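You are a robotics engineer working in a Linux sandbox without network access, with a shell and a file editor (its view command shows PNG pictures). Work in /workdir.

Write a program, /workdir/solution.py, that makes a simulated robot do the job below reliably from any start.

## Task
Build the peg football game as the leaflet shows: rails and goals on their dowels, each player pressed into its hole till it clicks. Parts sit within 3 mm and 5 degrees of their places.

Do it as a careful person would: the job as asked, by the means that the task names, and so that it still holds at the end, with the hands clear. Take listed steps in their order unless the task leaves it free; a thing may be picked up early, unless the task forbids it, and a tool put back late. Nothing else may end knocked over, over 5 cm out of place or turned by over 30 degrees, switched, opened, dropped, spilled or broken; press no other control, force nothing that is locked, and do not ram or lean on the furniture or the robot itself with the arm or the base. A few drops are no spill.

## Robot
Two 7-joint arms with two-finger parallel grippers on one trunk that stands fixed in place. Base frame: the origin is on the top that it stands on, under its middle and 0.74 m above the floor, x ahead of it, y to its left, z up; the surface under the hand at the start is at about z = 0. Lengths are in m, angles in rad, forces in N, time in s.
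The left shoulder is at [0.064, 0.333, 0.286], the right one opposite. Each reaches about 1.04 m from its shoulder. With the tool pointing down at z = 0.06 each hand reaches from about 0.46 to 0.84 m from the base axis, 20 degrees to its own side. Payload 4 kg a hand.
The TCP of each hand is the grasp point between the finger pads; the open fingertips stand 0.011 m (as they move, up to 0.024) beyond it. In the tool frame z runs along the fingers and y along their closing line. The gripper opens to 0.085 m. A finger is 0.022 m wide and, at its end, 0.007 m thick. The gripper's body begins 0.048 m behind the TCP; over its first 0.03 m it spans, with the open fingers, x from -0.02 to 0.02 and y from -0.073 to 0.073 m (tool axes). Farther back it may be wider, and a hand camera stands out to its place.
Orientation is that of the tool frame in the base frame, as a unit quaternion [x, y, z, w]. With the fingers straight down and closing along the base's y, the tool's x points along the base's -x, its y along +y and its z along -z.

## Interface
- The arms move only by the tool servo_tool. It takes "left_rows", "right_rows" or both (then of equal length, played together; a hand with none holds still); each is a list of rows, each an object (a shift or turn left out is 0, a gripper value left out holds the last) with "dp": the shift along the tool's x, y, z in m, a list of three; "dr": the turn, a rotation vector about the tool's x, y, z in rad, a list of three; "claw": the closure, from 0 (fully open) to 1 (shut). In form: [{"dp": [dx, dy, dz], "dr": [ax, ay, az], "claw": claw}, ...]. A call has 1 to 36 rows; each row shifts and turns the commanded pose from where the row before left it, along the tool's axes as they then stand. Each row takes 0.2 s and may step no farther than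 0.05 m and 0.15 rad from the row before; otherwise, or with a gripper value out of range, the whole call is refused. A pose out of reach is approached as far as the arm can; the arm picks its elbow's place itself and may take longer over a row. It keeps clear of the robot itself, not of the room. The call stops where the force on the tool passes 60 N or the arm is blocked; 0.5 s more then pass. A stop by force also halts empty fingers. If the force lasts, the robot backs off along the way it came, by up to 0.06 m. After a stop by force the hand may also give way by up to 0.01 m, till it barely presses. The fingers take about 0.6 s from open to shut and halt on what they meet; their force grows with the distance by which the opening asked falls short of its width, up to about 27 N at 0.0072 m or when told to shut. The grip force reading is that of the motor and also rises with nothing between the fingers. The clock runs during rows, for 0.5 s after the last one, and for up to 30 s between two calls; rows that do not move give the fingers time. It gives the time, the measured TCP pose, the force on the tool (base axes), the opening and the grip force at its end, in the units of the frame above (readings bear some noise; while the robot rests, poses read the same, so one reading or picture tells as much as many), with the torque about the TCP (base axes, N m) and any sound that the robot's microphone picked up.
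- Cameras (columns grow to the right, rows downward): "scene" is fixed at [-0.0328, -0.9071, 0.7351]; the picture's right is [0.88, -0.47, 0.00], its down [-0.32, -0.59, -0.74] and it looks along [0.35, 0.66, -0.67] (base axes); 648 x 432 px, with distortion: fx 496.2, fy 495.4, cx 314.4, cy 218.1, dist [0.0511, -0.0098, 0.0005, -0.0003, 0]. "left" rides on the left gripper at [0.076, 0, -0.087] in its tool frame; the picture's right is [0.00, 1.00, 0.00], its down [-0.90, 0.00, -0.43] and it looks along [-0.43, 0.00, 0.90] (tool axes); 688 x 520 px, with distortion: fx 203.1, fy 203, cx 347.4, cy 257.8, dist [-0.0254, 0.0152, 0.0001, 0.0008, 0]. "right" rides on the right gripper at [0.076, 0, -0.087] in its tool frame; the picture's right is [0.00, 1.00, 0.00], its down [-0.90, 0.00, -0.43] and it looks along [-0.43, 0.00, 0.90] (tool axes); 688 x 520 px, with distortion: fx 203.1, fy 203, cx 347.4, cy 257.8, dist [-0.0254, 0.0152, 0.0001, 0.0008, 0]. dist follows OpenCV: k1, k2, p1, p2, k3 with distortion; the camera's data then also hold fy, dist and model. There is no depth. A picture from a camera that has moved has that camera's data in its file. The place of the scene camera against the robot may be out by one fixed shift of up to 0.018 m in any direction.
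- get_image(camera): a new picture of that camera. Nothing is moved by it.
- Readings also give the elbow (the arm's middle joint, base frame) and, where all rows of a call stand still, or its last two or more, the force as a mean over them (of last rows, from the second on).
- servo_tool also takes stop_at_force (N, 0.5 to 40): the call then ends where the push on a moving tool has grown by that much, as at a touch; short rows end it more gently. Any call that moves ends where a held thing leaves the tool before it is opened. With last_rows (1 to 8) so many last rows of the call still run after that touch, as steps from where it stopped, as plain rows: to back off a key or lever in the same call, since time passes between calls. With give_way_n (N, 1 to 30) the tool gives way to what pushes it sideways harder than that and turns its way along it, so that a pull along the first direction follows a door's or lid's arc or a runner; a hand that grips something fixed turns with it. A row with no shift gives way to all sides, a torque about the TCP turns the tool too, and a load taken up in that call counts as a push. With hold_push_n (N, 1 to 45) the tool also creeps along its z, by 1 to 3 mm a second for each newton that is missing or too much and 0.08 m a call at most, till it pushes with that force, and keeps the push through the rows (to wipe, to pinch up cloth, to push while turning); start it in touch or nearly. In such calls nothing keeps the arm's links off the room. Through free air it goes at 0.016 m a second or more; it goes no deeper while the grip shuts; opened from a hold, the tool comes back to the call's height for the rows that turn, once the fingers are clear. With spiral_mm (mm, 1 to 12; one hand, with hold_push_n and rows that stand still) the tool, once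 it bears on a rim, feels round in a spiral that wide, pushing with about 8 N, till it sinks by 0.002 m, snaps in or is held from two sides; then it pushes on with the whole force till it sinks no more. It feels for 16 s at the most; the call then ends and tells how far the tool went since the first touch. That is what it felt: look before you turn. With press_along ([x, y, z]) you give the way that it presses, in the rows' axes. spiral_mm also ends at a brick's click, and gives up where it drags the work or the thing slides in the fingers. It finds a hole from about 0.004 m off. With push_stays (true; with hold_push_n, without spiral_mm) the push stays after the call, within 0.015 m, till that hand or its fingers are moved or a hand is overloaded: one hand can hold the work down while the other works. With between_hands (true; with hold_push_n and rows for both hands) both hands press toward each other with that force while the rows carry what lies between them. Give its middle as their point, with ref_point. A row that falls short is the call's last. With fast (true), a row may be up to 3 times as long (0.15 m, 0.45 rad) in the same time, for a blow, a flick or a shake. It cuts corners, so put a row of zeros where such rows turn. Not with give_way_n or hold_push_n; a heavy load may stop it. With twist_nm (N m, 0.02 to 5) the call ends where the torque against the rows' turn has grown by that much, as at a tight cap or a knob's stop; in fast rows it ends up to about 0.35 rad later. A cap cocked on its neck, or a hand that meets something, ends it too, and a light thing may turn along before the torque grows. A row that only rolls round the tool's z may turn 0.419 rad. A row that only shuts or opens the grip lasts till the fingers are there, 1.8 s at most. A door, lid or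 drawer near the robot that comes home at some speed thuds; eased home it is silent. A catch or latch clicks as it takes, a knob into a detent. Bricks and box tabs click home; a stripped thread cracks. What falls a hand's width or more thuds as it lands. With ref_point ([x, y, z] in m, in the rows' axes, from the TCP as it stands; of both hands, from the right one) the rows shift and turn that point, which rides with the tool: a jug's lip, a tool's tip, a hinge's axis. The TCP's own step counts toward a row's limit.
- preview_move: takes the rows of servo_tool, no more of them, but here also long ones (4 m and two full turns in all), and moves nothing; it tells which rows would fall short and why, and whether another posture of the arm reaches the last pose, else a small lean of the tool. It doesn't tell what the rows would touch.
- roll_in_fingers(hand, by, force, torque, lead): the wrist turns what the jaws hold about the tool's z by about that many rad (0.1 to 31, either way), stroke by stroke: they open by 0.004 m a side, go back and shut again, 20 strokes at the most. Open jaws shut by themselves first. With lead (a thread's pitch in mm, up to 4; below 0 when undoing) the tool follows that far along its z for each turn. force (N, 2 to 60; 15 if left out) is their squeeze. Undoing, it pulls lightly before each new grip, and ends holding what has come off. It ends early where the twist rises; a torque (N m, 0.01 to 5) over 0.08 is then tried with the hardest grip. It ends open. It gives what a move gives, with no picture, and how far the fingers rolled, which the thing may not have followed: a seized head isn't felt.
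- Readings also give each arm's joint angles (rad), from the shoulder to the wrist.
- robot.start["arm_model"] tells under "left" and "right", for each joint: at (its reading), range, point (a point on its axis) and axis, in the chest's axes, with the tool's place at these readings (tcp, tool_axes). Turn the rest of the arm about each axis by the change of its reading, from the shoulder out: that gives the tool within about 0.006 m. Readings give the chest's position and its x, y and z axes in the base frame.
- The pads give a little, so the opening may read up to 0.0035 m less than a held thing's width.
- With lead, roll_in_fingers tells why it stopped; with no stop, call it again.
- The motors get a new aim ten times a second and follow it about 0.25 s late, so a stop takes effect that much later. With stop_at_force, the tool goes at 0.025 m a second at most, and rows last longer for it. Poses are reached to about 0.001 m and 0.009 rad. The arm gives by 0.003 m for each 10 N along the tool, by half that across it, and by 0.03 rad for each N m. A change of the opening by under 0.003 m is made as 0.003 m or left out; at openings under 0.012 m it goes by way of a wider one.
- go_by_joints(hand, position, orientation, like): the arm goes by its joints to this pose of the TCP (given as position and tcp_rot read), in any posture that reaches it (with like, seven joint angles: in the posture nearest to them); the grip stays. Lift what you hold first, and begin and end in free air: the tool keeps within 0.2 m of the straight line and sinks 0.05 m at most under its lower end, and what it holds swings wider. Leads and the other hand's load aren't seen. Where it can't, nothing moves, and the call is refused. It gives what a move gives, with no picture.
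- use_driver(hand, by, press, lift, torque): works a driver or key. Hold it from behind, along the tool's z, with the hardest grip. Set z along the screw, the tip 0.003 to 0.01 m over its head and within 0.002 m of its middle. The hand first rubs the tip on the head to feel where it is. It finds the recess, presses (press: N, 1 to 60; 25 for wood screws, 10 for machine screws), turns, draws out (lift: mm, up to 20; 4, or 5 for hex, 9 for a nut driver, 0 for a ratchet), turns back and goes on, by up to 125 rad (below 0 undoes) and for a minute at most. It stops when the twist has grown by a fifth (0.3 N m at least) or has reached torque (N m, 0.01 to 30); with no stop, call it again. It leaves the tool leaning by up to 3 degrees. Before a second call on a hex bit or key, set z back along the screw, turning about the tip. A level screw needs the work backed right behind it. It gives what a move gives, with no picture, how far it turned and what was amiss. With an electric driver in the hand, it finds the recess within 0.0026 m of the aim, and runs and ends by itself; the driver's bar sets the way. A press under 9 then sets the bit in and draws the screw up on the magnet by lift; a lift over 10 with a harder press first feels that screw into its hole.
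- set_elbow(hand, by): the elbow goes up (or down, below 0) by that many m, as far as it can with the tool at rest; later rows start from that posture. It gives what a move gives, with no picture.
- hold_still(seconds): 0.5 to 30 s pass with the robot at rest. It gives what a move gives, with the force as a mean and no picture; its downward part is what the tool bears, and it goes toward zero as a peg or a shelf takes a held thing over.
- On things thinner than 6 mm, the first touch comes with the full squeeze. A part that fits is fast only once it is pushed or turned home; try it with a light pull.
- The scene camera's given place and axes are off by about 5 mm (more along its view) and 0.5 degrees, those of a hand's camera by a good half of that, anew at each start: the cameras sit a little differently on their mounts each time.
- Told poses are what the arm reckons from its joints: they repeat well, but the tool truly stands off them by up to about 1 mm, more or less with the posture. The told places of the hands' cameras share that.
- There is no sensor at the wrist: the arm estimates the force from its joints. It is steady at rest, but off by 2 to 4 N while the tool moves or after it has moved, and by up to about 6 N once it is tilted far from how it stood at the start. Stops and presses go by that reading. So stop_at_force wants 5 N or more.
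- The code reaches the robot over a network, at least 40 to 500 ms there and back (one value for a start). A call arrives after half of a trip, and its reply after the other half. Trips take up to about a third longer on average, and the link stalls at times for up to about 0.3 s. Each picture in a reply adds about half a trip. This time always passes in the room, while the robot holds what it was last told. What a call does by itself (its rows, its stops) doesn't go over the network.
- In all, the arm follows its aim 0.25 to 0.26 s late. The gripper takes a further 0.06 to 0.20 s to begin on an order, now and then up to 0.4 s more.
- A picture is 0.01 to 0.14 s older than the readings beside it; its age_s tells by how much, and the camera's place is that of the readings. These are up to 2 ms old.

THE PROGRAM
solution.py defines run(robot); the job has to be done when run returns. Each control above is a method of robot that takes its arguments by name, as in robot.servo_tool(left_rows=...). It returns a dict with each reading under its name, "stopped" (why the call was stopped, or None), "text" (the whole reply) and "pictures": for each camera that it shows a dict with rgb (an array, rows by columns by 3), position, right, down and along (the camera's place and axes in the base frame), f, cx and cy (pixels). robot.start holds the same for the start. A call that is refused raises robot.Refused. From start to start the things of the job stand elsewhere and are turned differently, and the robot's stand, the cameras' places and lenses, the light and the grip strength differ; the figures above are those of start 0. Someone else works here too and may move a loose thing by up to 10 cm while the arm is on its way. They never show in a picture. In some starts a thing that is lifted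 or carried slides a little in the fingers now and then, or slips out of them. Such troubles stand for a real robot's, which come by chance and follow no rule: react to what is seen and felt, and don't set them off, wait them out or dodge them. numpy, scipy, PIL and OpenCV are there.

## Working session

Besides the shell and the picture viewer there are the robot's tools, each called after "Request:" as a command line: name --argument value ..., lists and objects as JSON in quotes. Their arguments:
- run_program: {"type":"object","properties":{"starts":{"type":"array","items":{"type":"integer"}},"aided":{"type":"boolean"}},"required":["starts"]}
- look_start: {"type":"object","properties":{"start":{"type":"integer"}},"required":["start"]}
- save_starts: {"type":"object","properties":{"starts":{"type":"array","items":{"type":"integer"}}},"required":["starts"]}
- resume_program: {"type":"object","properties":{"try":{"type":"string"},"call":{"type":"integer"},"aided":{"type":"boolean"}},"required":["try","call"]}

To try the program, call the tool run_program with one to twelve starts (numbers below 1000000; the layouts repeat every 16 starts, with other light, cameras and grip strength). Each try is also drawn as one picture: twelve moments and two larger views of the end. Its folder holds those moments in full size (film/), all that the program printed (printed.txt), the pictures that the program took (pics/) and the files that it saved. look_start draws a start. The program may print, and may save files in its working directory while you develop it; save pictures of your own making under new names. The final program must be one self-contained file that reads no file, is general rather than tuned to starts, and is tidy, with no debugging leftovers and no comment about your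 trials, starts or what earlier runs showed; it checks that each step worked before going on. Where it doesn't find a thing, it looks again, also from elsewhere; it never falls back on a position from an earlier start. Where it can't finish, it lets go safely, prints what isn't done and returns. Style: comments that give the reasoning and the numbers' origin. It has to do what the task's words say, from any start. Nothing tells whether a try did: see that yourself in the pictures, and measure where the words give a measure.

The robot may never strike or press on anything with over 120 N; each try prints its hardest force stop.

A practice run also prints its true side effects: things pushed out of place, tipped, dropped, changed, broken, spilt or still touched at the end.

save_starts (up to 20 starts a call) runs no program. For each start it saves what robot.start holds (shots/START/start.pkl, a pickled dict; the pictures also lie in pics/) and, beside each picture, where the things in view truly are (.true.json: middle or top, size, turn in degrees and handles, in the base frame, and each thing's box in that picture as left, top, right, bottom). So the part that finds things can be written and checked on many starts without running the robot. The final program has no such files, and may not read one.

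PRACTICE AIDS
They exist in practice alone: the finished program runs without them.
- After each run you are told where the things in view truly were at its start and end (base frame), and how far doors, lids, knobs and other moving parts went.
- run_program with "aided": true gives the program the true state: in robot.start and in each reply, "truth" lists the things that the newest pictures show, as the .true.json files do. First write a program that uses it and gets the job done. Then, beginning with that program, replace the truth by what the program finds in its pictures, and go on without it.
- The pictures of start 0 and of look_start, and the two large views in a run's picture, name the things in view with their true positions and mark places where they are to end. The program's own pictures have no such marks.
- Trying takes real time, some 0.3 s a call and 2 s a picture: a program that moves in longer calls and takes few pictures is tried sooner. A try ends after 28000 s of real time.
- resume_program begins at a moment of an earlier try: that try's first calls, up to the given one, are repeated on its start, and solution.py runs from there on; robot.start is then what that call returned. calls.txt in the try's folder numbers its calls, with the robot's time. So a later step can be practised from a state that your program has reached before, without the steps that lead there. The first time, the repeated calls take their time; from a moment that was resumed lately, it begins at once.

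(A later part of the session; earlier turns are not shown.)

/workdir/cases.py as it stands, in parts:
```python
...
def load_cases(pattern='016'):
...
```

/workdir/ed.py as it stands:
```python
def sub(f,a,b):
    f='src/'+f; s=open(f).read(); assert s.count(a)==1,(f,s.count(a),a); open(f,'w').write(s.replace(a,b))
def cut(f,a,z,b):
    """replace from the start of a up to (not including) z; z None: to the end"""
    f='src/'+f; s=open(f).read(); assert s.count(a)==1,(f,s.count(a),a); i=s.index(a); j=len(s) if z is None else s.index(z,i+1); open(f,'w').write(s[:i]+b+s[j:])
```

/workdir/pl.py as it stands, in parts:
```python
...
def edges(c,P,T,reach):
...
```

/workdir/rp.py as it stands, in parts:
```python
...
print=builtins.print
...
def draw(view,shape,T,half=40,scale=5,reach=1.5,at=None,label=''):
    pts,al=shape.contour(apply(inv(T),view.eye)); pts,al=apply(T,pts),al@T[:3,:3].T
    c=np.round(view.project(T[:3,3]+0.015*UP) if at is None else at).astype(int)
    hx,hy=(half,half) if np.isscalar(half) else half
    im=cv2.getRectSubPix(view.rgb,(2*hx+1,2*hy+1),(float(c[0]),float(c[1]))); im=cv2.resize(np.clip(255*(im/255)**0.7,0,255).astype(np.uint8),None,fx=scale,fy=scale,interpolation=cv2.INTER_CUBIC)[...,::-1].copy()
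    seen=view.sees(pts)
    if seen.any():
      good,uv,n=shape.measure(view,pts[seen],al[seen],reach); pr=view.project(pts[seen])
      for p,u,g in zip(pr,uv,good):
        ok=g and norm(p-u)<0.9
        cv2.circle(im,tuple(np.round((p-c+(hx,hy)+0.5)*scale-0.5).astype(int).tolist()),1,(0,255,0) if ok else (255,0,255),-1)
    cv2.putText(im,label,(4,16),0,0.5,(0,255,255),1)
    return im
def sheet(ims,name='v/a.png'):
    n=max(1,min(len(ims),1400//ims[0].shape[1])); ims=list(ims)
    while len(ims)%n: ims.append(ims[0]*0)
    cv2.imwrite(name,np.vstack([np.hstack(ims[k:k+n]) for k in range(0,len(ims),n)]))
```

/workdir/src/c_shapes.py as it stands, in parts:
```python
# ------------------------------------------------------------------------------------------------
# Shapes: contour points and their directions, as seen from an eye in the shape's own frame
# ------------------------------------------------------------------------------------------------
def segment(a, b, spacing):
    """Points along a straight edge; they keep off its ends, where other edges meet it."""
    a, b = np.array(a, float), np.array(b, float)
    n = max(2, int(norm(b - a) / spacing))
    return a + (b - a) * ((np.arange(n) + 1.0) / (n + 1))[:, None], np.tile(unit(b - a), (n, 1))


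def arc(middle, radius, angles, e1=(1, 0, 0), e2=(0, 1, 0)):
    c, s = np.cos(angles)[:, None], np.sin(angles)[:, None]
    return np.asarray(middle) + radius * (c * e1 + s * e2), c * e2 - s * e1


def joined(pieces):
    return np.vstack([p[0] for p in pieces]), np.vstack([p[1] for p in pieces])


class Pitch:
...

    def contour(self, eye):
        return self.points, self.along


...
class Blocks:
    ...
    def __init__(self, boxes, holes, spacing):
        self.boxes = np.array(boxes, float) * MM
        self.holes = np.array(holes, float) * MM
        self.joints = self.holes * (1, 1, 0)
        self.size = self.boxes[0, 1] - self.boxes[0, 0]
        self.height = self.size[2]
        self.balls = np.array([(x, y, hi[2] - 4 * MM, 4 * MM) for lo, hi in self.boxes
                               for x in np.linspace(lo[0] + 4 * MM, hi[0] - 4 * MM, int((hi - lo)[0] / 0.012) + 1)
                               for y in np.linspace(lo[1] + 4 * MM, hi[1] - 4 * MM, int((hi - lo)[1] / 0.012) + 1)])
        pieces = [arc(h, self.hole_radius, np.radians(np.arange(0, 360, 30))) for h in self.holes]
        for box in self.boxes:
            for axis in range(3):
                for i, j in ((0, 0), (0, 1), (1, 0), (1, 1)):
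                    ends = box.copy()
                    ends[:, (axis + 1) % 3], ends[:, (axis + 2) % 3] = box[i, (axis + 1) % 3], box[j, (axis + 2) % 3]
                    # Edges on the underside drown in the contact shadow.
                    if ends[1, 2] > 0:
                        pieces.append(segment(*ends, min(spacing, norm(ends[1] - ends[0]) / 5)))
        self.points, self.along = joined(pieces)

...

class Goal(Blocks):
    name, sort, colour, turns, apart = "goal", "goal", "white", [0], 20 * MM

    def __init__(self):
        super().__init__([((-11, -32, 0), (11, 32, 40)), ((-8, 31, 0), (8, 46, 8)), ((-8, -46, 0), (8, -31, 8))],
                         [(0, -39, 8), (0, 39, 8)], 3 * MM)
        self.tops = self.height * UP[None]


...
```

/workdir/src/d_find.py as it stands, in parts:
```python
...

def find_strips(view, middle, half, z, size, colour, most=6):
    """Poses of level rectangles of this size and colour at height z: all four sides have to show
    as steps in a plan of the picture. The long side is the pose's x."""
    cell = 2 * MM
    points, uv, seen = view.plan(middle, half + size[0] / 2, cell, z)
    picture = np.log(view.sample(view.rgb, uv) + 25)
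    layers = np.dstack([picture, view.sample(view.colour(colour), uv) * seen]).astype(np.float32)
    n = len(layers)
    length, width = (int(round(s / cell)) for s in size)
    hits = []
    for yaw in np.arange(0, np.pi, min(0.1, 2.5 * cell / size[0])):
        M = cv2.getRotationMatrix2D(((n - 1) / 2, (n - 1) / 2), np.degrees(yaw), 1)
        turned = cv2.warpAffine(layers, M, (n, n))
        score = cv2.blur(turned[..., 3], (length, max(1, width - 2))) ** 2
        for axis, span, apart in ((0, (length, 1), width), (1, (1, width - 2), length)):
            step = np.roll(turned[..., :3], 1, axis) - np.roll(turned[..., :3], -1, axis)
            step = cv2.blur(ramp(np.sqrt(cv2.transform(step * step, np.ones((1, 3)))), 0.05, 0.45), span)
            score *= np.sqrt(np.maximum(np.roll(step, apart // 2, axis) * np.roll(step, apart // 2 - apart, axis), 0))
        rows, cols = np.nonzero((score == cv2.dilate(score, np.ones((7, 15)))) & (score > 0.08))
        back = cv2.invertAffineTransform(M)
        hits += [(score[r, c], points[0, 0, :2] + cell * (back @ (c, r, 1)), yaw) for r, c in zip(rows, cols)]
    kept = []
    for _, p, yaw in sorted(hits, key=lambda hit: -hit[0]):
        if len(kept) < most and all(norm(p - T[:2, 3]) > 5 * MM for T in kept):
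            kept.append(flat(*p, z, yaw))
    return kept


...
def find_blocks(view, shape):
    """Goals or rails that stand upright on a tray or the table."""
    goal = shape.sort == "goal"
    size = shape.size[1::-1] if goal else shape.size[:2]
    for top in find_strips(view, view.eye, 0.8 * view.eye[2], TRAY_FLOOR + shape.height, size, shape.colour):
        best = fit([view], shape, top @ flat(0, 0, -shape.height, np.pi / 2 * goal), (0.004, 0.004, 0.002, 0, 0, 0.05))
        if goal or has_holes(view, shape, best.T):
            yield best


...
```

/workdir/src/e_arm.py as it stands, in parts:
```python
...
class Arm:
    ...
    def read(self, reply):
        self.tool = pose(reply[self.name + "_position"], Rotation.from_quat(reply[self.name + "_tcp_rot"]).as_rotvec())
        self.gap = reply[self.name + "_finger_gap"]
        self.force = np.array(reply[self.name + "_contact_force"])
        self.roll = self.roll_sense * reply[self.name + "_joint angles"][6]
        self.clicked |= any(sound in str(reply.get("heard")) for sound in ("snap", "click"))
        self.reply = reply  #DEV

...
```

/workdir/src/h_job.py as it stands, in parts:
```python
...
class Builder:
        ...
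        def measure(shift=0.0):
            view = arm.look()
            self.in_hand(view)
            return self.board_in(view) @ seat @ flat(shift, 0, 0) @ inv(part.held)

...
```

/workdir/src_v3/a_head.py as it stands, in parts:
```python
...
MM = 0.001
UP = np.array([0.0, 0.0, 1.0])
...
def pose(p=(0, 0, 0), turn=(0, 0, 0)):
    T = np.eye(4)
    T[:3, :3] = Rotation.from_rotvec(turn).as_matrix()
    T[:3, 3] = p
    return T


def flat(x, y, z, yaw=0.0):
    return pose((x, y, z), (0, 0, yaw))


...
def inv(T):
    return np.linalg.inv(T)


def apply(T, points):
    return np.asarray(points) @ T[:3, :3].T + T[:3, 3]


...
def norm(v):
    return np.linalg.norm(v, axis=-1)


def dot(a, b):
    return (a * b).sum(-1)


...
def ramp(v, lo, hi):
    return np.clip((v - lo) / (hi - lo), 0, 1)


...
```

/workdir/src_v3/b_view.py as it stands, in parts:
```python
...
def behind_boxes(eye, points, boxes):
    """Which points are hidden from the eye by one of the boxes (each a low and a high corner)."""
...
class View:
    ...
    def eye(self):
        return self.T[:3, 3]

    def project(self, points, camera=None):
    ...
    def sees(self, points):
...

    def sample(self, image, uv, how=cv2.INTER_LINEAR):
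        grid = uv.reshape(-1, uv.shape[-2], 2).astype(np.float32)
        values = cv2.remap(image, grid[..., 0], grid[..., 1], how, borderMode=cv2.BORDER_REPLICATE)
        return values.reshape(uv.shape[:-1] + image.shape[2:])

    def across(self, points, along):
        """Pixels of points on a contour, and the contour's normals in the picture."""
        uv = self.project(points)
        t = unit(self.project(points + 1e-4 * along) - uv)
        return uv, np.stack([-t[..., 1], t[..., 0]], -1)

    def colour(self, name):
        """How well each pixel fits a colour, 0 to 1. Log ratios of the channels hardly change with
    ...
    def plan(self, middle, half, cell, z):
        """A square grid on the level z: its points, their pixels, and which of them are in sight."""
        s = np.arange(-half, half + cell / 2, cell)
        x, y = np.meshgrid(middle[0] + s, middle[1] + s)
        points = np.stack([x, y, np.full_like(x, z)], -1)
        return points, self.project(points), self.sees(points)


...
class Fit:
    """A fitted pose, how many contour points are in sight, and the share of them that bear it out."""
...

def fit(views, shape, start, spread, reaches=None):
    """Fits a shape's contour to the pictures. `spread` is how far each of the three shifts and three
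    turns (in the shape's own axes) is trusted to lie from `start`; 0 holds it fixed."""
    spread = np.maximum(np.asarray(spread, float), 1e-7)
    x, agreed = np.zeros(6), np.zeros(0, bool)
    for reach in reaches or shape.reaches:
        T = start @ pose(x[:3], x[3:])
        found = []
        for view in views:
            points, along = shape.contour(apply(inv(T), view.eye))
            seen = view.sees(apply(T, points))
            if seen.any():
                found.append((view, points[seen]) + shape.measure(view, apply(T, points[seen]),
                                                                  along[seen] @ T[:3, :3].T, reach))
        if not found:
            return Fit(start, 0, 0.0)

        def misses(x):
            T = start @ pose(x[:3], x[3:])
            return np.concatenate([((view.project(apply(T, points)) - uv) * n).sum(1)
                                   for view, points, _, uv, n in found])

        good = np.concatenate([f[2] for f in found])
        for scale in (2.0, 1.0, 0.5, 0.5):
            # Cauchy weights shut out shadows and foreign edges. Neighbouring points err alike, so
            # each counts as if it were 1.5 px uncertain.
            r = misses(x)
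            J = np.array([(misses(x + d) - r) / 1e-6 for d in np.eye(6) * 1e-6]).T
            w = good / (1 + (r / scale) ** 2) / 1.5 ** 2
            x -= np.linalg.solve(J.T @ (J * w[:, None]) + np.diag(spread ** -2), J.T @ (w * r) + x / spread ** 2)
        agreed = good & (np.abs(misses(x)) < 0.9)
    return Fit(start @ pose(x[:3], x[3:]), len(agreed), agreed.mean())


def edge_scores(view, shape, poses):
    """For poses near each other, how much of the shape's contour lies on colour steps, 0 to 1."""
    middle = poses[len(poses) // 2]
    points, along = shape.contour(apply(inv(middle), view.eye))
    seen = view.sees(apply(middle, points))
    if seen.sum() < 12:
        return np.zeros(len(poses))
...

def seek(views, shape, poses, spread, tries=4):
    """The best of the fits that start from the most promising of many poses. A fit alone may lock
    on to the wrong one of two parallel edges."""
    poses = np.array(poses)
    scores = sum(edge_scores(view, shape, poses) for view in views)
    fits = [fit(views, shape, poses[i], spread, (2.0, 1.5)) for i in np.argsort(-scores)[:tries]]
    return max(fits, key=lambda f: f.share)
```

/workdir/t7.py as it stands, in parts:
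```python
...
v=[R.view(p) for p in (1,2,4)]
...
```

View /workdir/v/player.png

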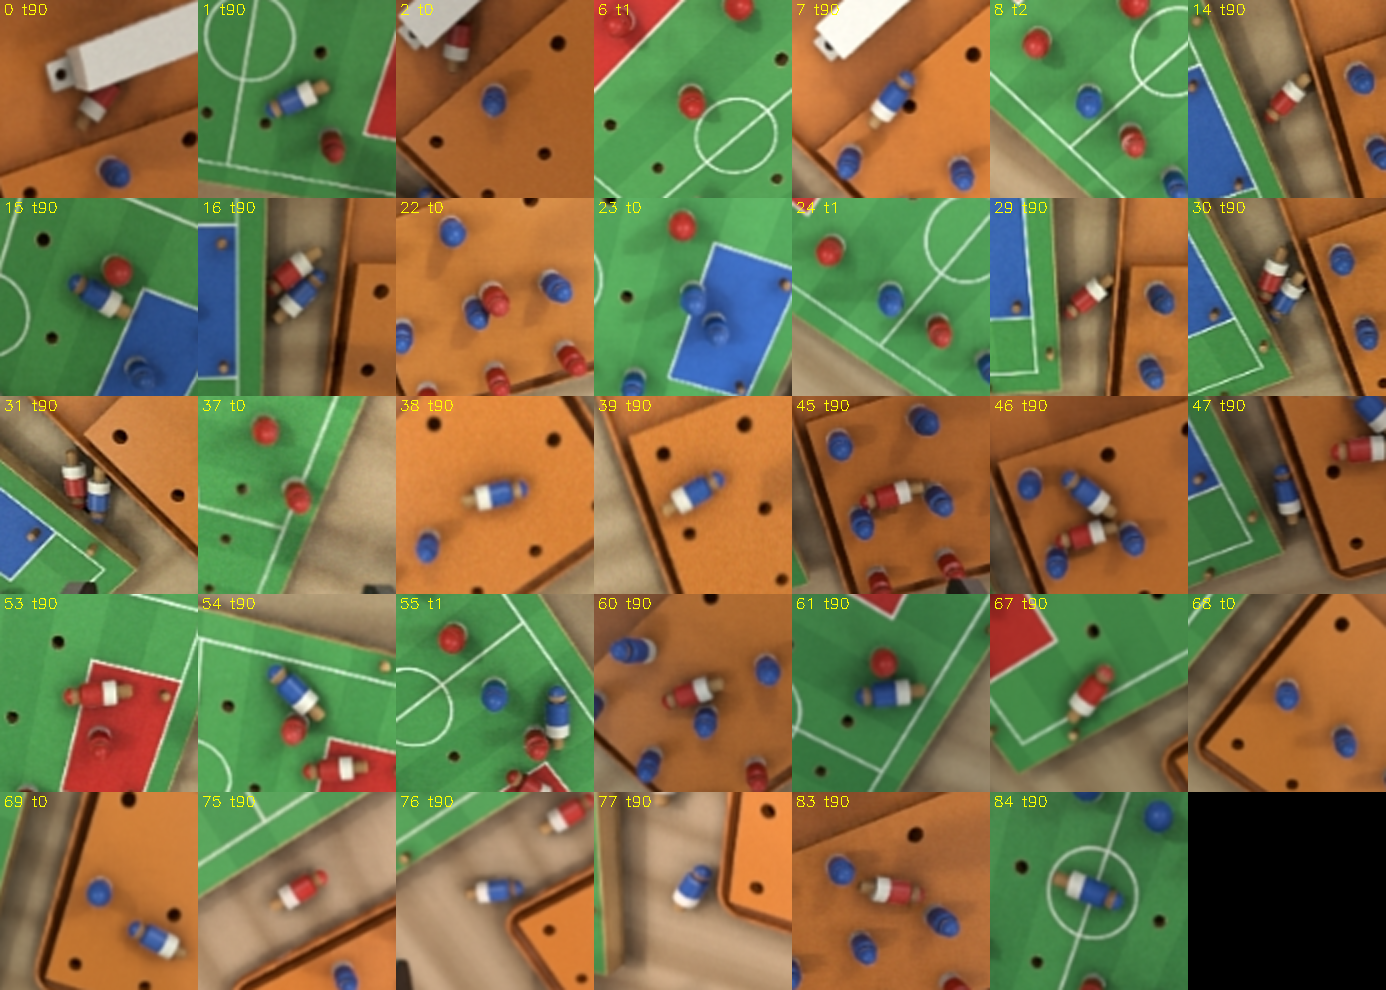

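View /workdir/v/goal.png

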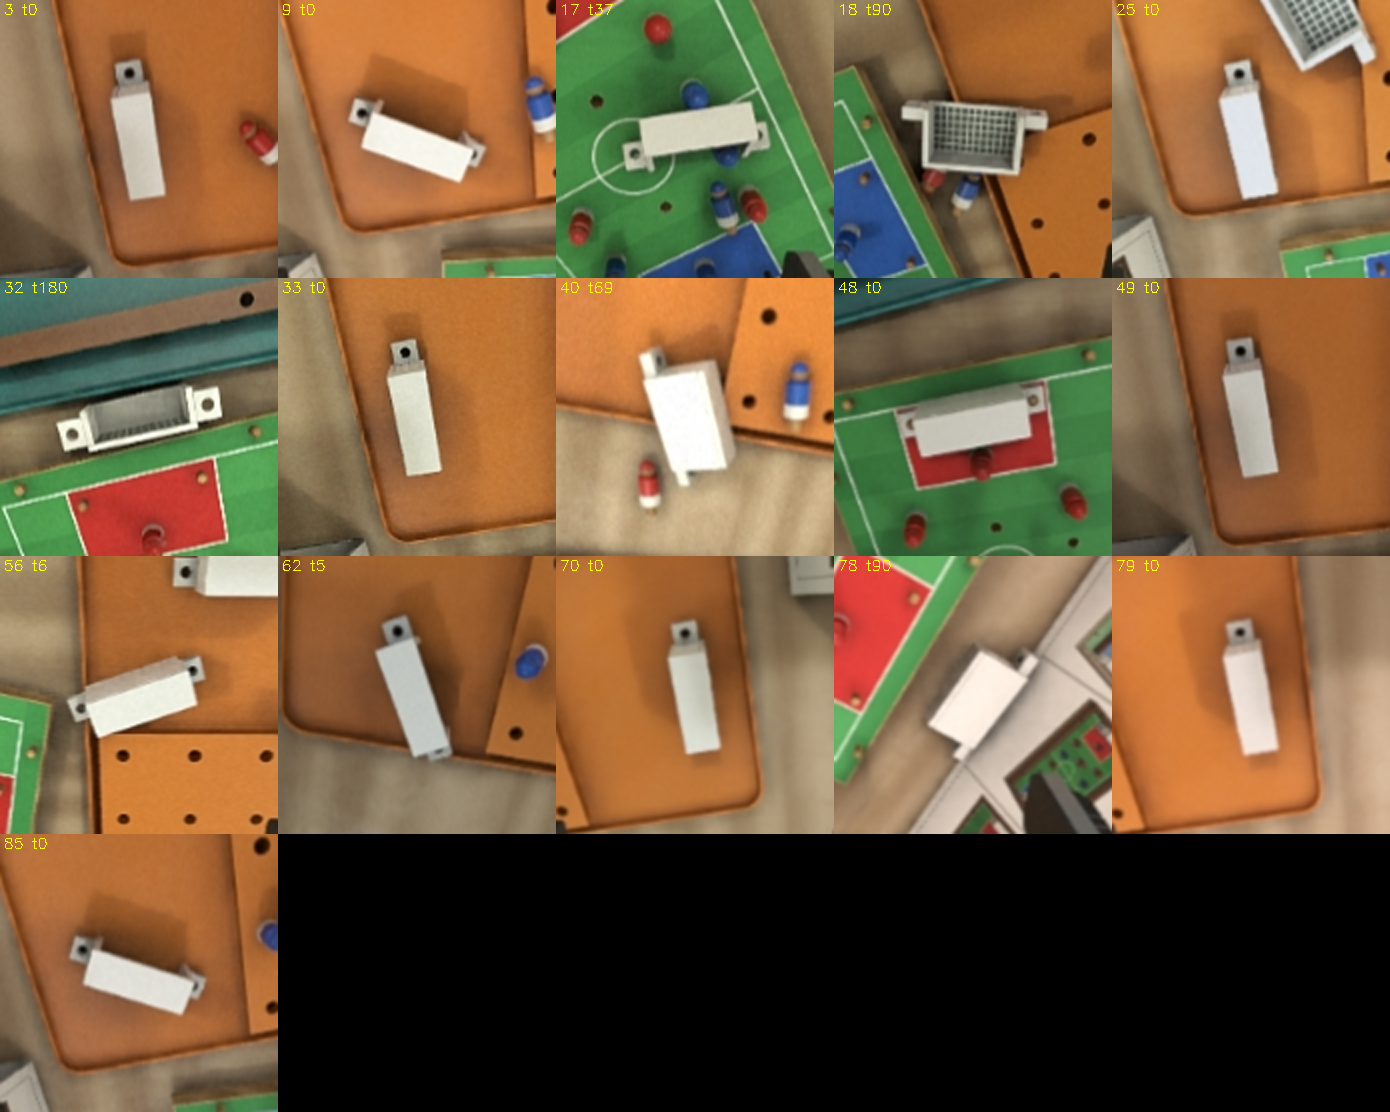

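View /workdir/v/rail.png

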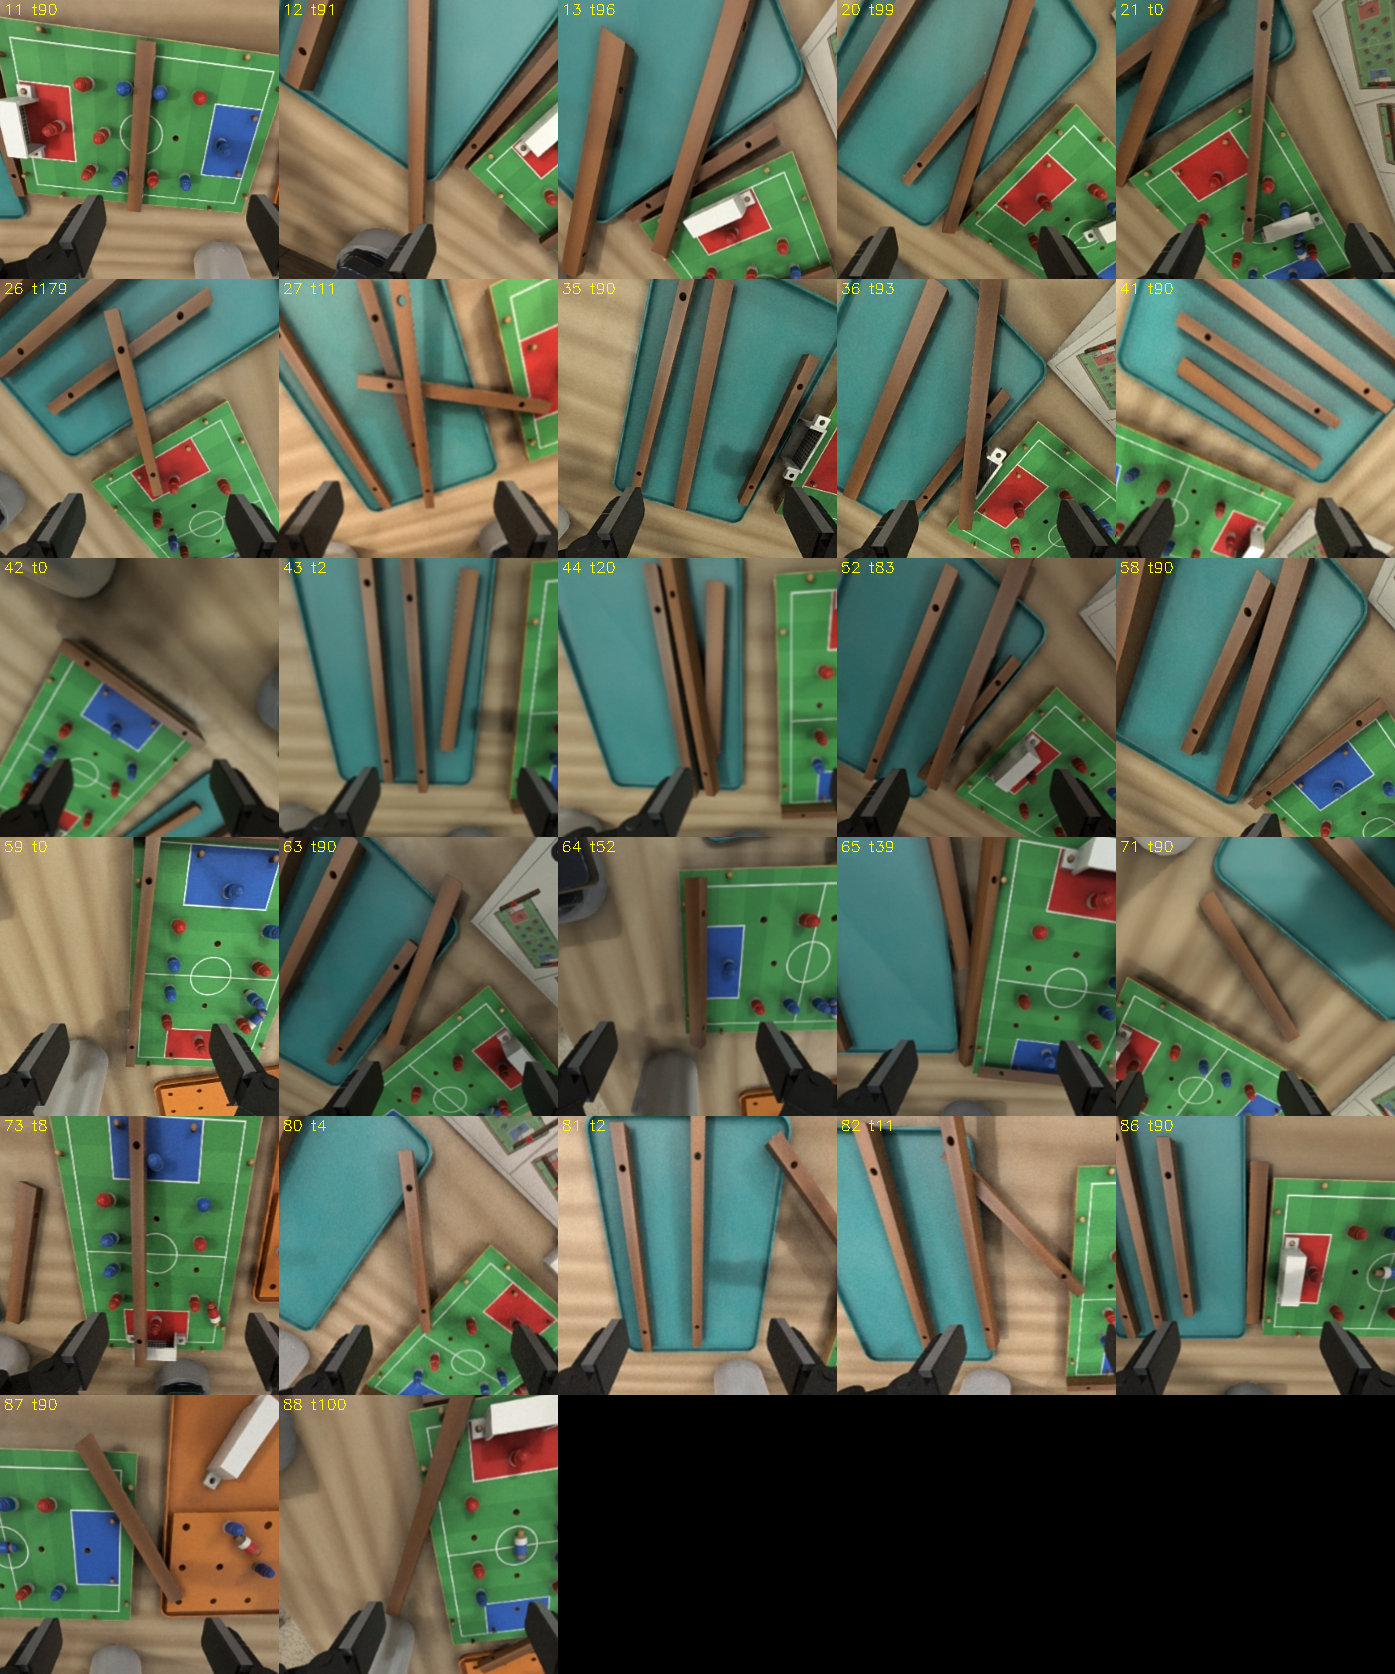

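```bash
cd /workdir && cat > /tmp/e.py <<'E'
from ed import *
# ---- fit in level axes; contours depend on the whole pose
cut('b_view.py','def fit(views','def seek(','''def fit(views, shape, start, spread, reaches=None):
    """Fits a shape's contour to the pictures. `spread` is how far each of the three shifts and three
    turns is trusted to lie from `start`, in level axes that follow the shape's x; 0 holds it fixed."""
    spread = np.maximum(np.asarray(spread, float), 1e-7)
    axes = flat(*start[:3, 3], np.arctan2(start[1, 0], start[0, 0]))
    within = inv(axes) @ start

    def at(x):
        return axes @ pose(x[:3], x[3:]) @ within

    x, agreed = np.zeros(6), np.zeros(0, bool)
    for reach in reaches or shape.reaches:
        T, found = at(x), []
        for view in views:
            points, along = view.contour(shape, T)
            if len(points):
                found.append((view, points) + shape.measure(view, apply(T, points), along @ T[:3, :3].T, reach))
        if not found:
            return Fit(start, 0, 0.0)

        def misses(x):
            T = at(x)
            return np.concatenate([dot(view.project(apply(T, points)) - uv, n) for view, points, _, uv, n in found])

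        good = np.concatenate([f[2] for f in found])
        for scale in (2.0, 1.0, 0.5, 0.5):
            # Cauchy weights shut out shadows and foreign edges. Neighbouring points err alike, so
            # each counts as if it were 1.5 px uncertain.
            r = misses(x)
            J = np.array([(misses(x + d) - r) / 1e-6 for d in np.eye(6) * 1e-6]).T
            w = good / (1 + (r / scale) ** 2) / 1.5 ** 2
            x -= np.linalg.solve(J.T @ (J * w[:, None]) + np.diag(spread ** -2), J.T @ (w * r) + x / spread ** 2)
        agreed = good & (np.abs(misses(x)) < 0.9)
    return Fit(at(x), len(agreed), agreed.mean())


def edge_scores(view, shape, poses, reach=1.0):
    """For poses near each other, how much of the shape's contour lies within `reach` pixels of a
    colour step, 0 to 1."""
    points, along = view.contour(shape, poses[len(poses) // 2])
    if len(points) < 12:
        return np.zeros(len(poses))
    turns = poses[:, :3, :3].transpose(0, 2, 1)
    uv, n = view.across(points @ turns + poses[:, None, :3, 3], along @ turns)
    a, b = view.sample(view.rgb, uv + reach * n), view.sample(view.rgb, uv - reach * n)
    return np.sqrt(ramp(norm(a - b) / (norm(a + b) / 2 + 40), 0.02, 0.4)).mean(1)


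''')
sub('b_view.py','''    def sample(self, image''','''    def contour(self, shape, T):
        """The points of a shape's contour that are in sight, and its directions there, in its own frame."""
        points, along = shape.contour(apply(inv(T), self.eye), T[2, :3])
        seen = self.sees(apply(T, points))
        return points[seen], along[seen]

    def sample(self, image''')
sub('c_shapes.py','''    def contour(self, eye):
        return self.points''','''    def contour(self, eye, up):
        return self.points''')
sub('c_shapes.py','''    def contour(self, eye):
        if np.hypot''','''    def contour(self, eye, up):
        if np.hypot''')
sub('c_shapes.py','as seen from an eye in the shape\'s own frame','given the eye and "up" in the shape\'s own frame')
cut('c_shapes.py','        pieces = [arc(h, self.hole_radius','class Goal','''        pieces, faces = [], []
        for middles, side in ((self.holes, UP), (self.joints, -UP)):
            pieces += [arc(middle, self.hole_radius, np.radians(np.arange(0, 360, 30))) for middle in middles]
            faces += [side, side]
        for box in self.boxes:
            for face in itertools.product((-1, 0, 1), repeat=3):
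                if face.count(0) == 1:
                    ends = np.where(face, np.where(np.array(face) > 0, box[1], box[0]), box)
                    pieces.append(segment(*ends, min(spacing, norm(ends[1] - ends[0]) / 5)))
                    faces.append(face)
        self.points, self.along = joined(pieces)
        self.faces = np.repeat(faces, [len(points) for points, _ in pieces], 0)

    def contour(self, eye, up):
        # The edges of a face that lies on the ground drown in the contact shadow.
        seen = (self.faces * up).min(1) > -0.9
        seen &= ~behind_boxes(eye, self.points, self.boxes + np.array([[0.3], [-0.3]]) * MM)
        return self.points[seen], self.along[seen]


''')
sub('d_find.py','''def find_strips(view, middle, half, z, size, colour, most=6):
    """Poses of level rectangles of this size and colour at height z: all four sides have to show
    as steps in a plan of the picture. The long side is the pose's x."""''','''def find_strips(view, z, size, colour, ends=True):
    """Poses of level rectangles of this size and colour at height z, the long side along x. Their
    sides, and their ends if asked, have to show as steps in a plan of the picture."""''')
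sub('d_find.py','view.plan(middle, half + size[0] / 2, cell, z)','view.plan(view.eye, 0.8 * view.eye[2] + size[0] / 2, cell, z)')
sub('d_find.py','(1, (1, width - 2), length)):','(1, (1, width - 2), length))[:1 + ends]:')
sub('d_find.py','len(kept) < most and','len(kept) < 8 and')
sub('d_find.py','find_strips(view, view.eye, 0.8 * view.eye[2], TRAY','find_strips(view, TRAY')
E
python3 /tmp/e.py && sed -i 's/shape.contour(apply(inv(T),view.eye))/shape.contour(apply(inv(T),view.eye),T[2,:3])/' rp.py && python3 t7.py
cat > t8.py <<'E'
exec(open('cases.py').read().split("if __name__")[0])
C=load_cases(); ims=[]
for k in (11,32,64,71,86,87,65,42):
    c=C[k]; v=c['R'].view(c['ps'][0]); soft=cv2.GaussianBlur(v.rgb,(0,0),0.7); log=np.log(soft+8); r=log[...,0]-log[...,1]; b=log[...,2]-log[...,1]
    w=v.colour('wood'); m=np.median(r[(w>0.5)&(soft[...,1]>70)]); print(k,m)
    br=w*ramp(r-m,0.03,0.1)
    p=v.project(np.array(c['t']['centre']))
    for im in (v.rgb[...,::-1],np.dstack([br*255]*3)):
        ims.append(cv2.getRectSubPix(im.astype(np.float32),(345,345),(float(p[0]),float(p[1]))).clip(0,255).astype(np.uint8))
sheet(ims)
E
python3 t8.py
```

```text
red player [] [0, 0, 0] 0.2
blue player [] [0, 0, 0] 0.2
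goal [] [0, 0, 0] 0.7
end rail [array([321.,  30.,   5.])] [1, 0, 0] 2.3
side rail [] [0, 0, 0] 3.6
11 0.16420317
32 0.14053488
64 0.11700225
71 0.12984514
86 0.14281511
87 0.14641333
65 0.12339687
42 0.11119127
```

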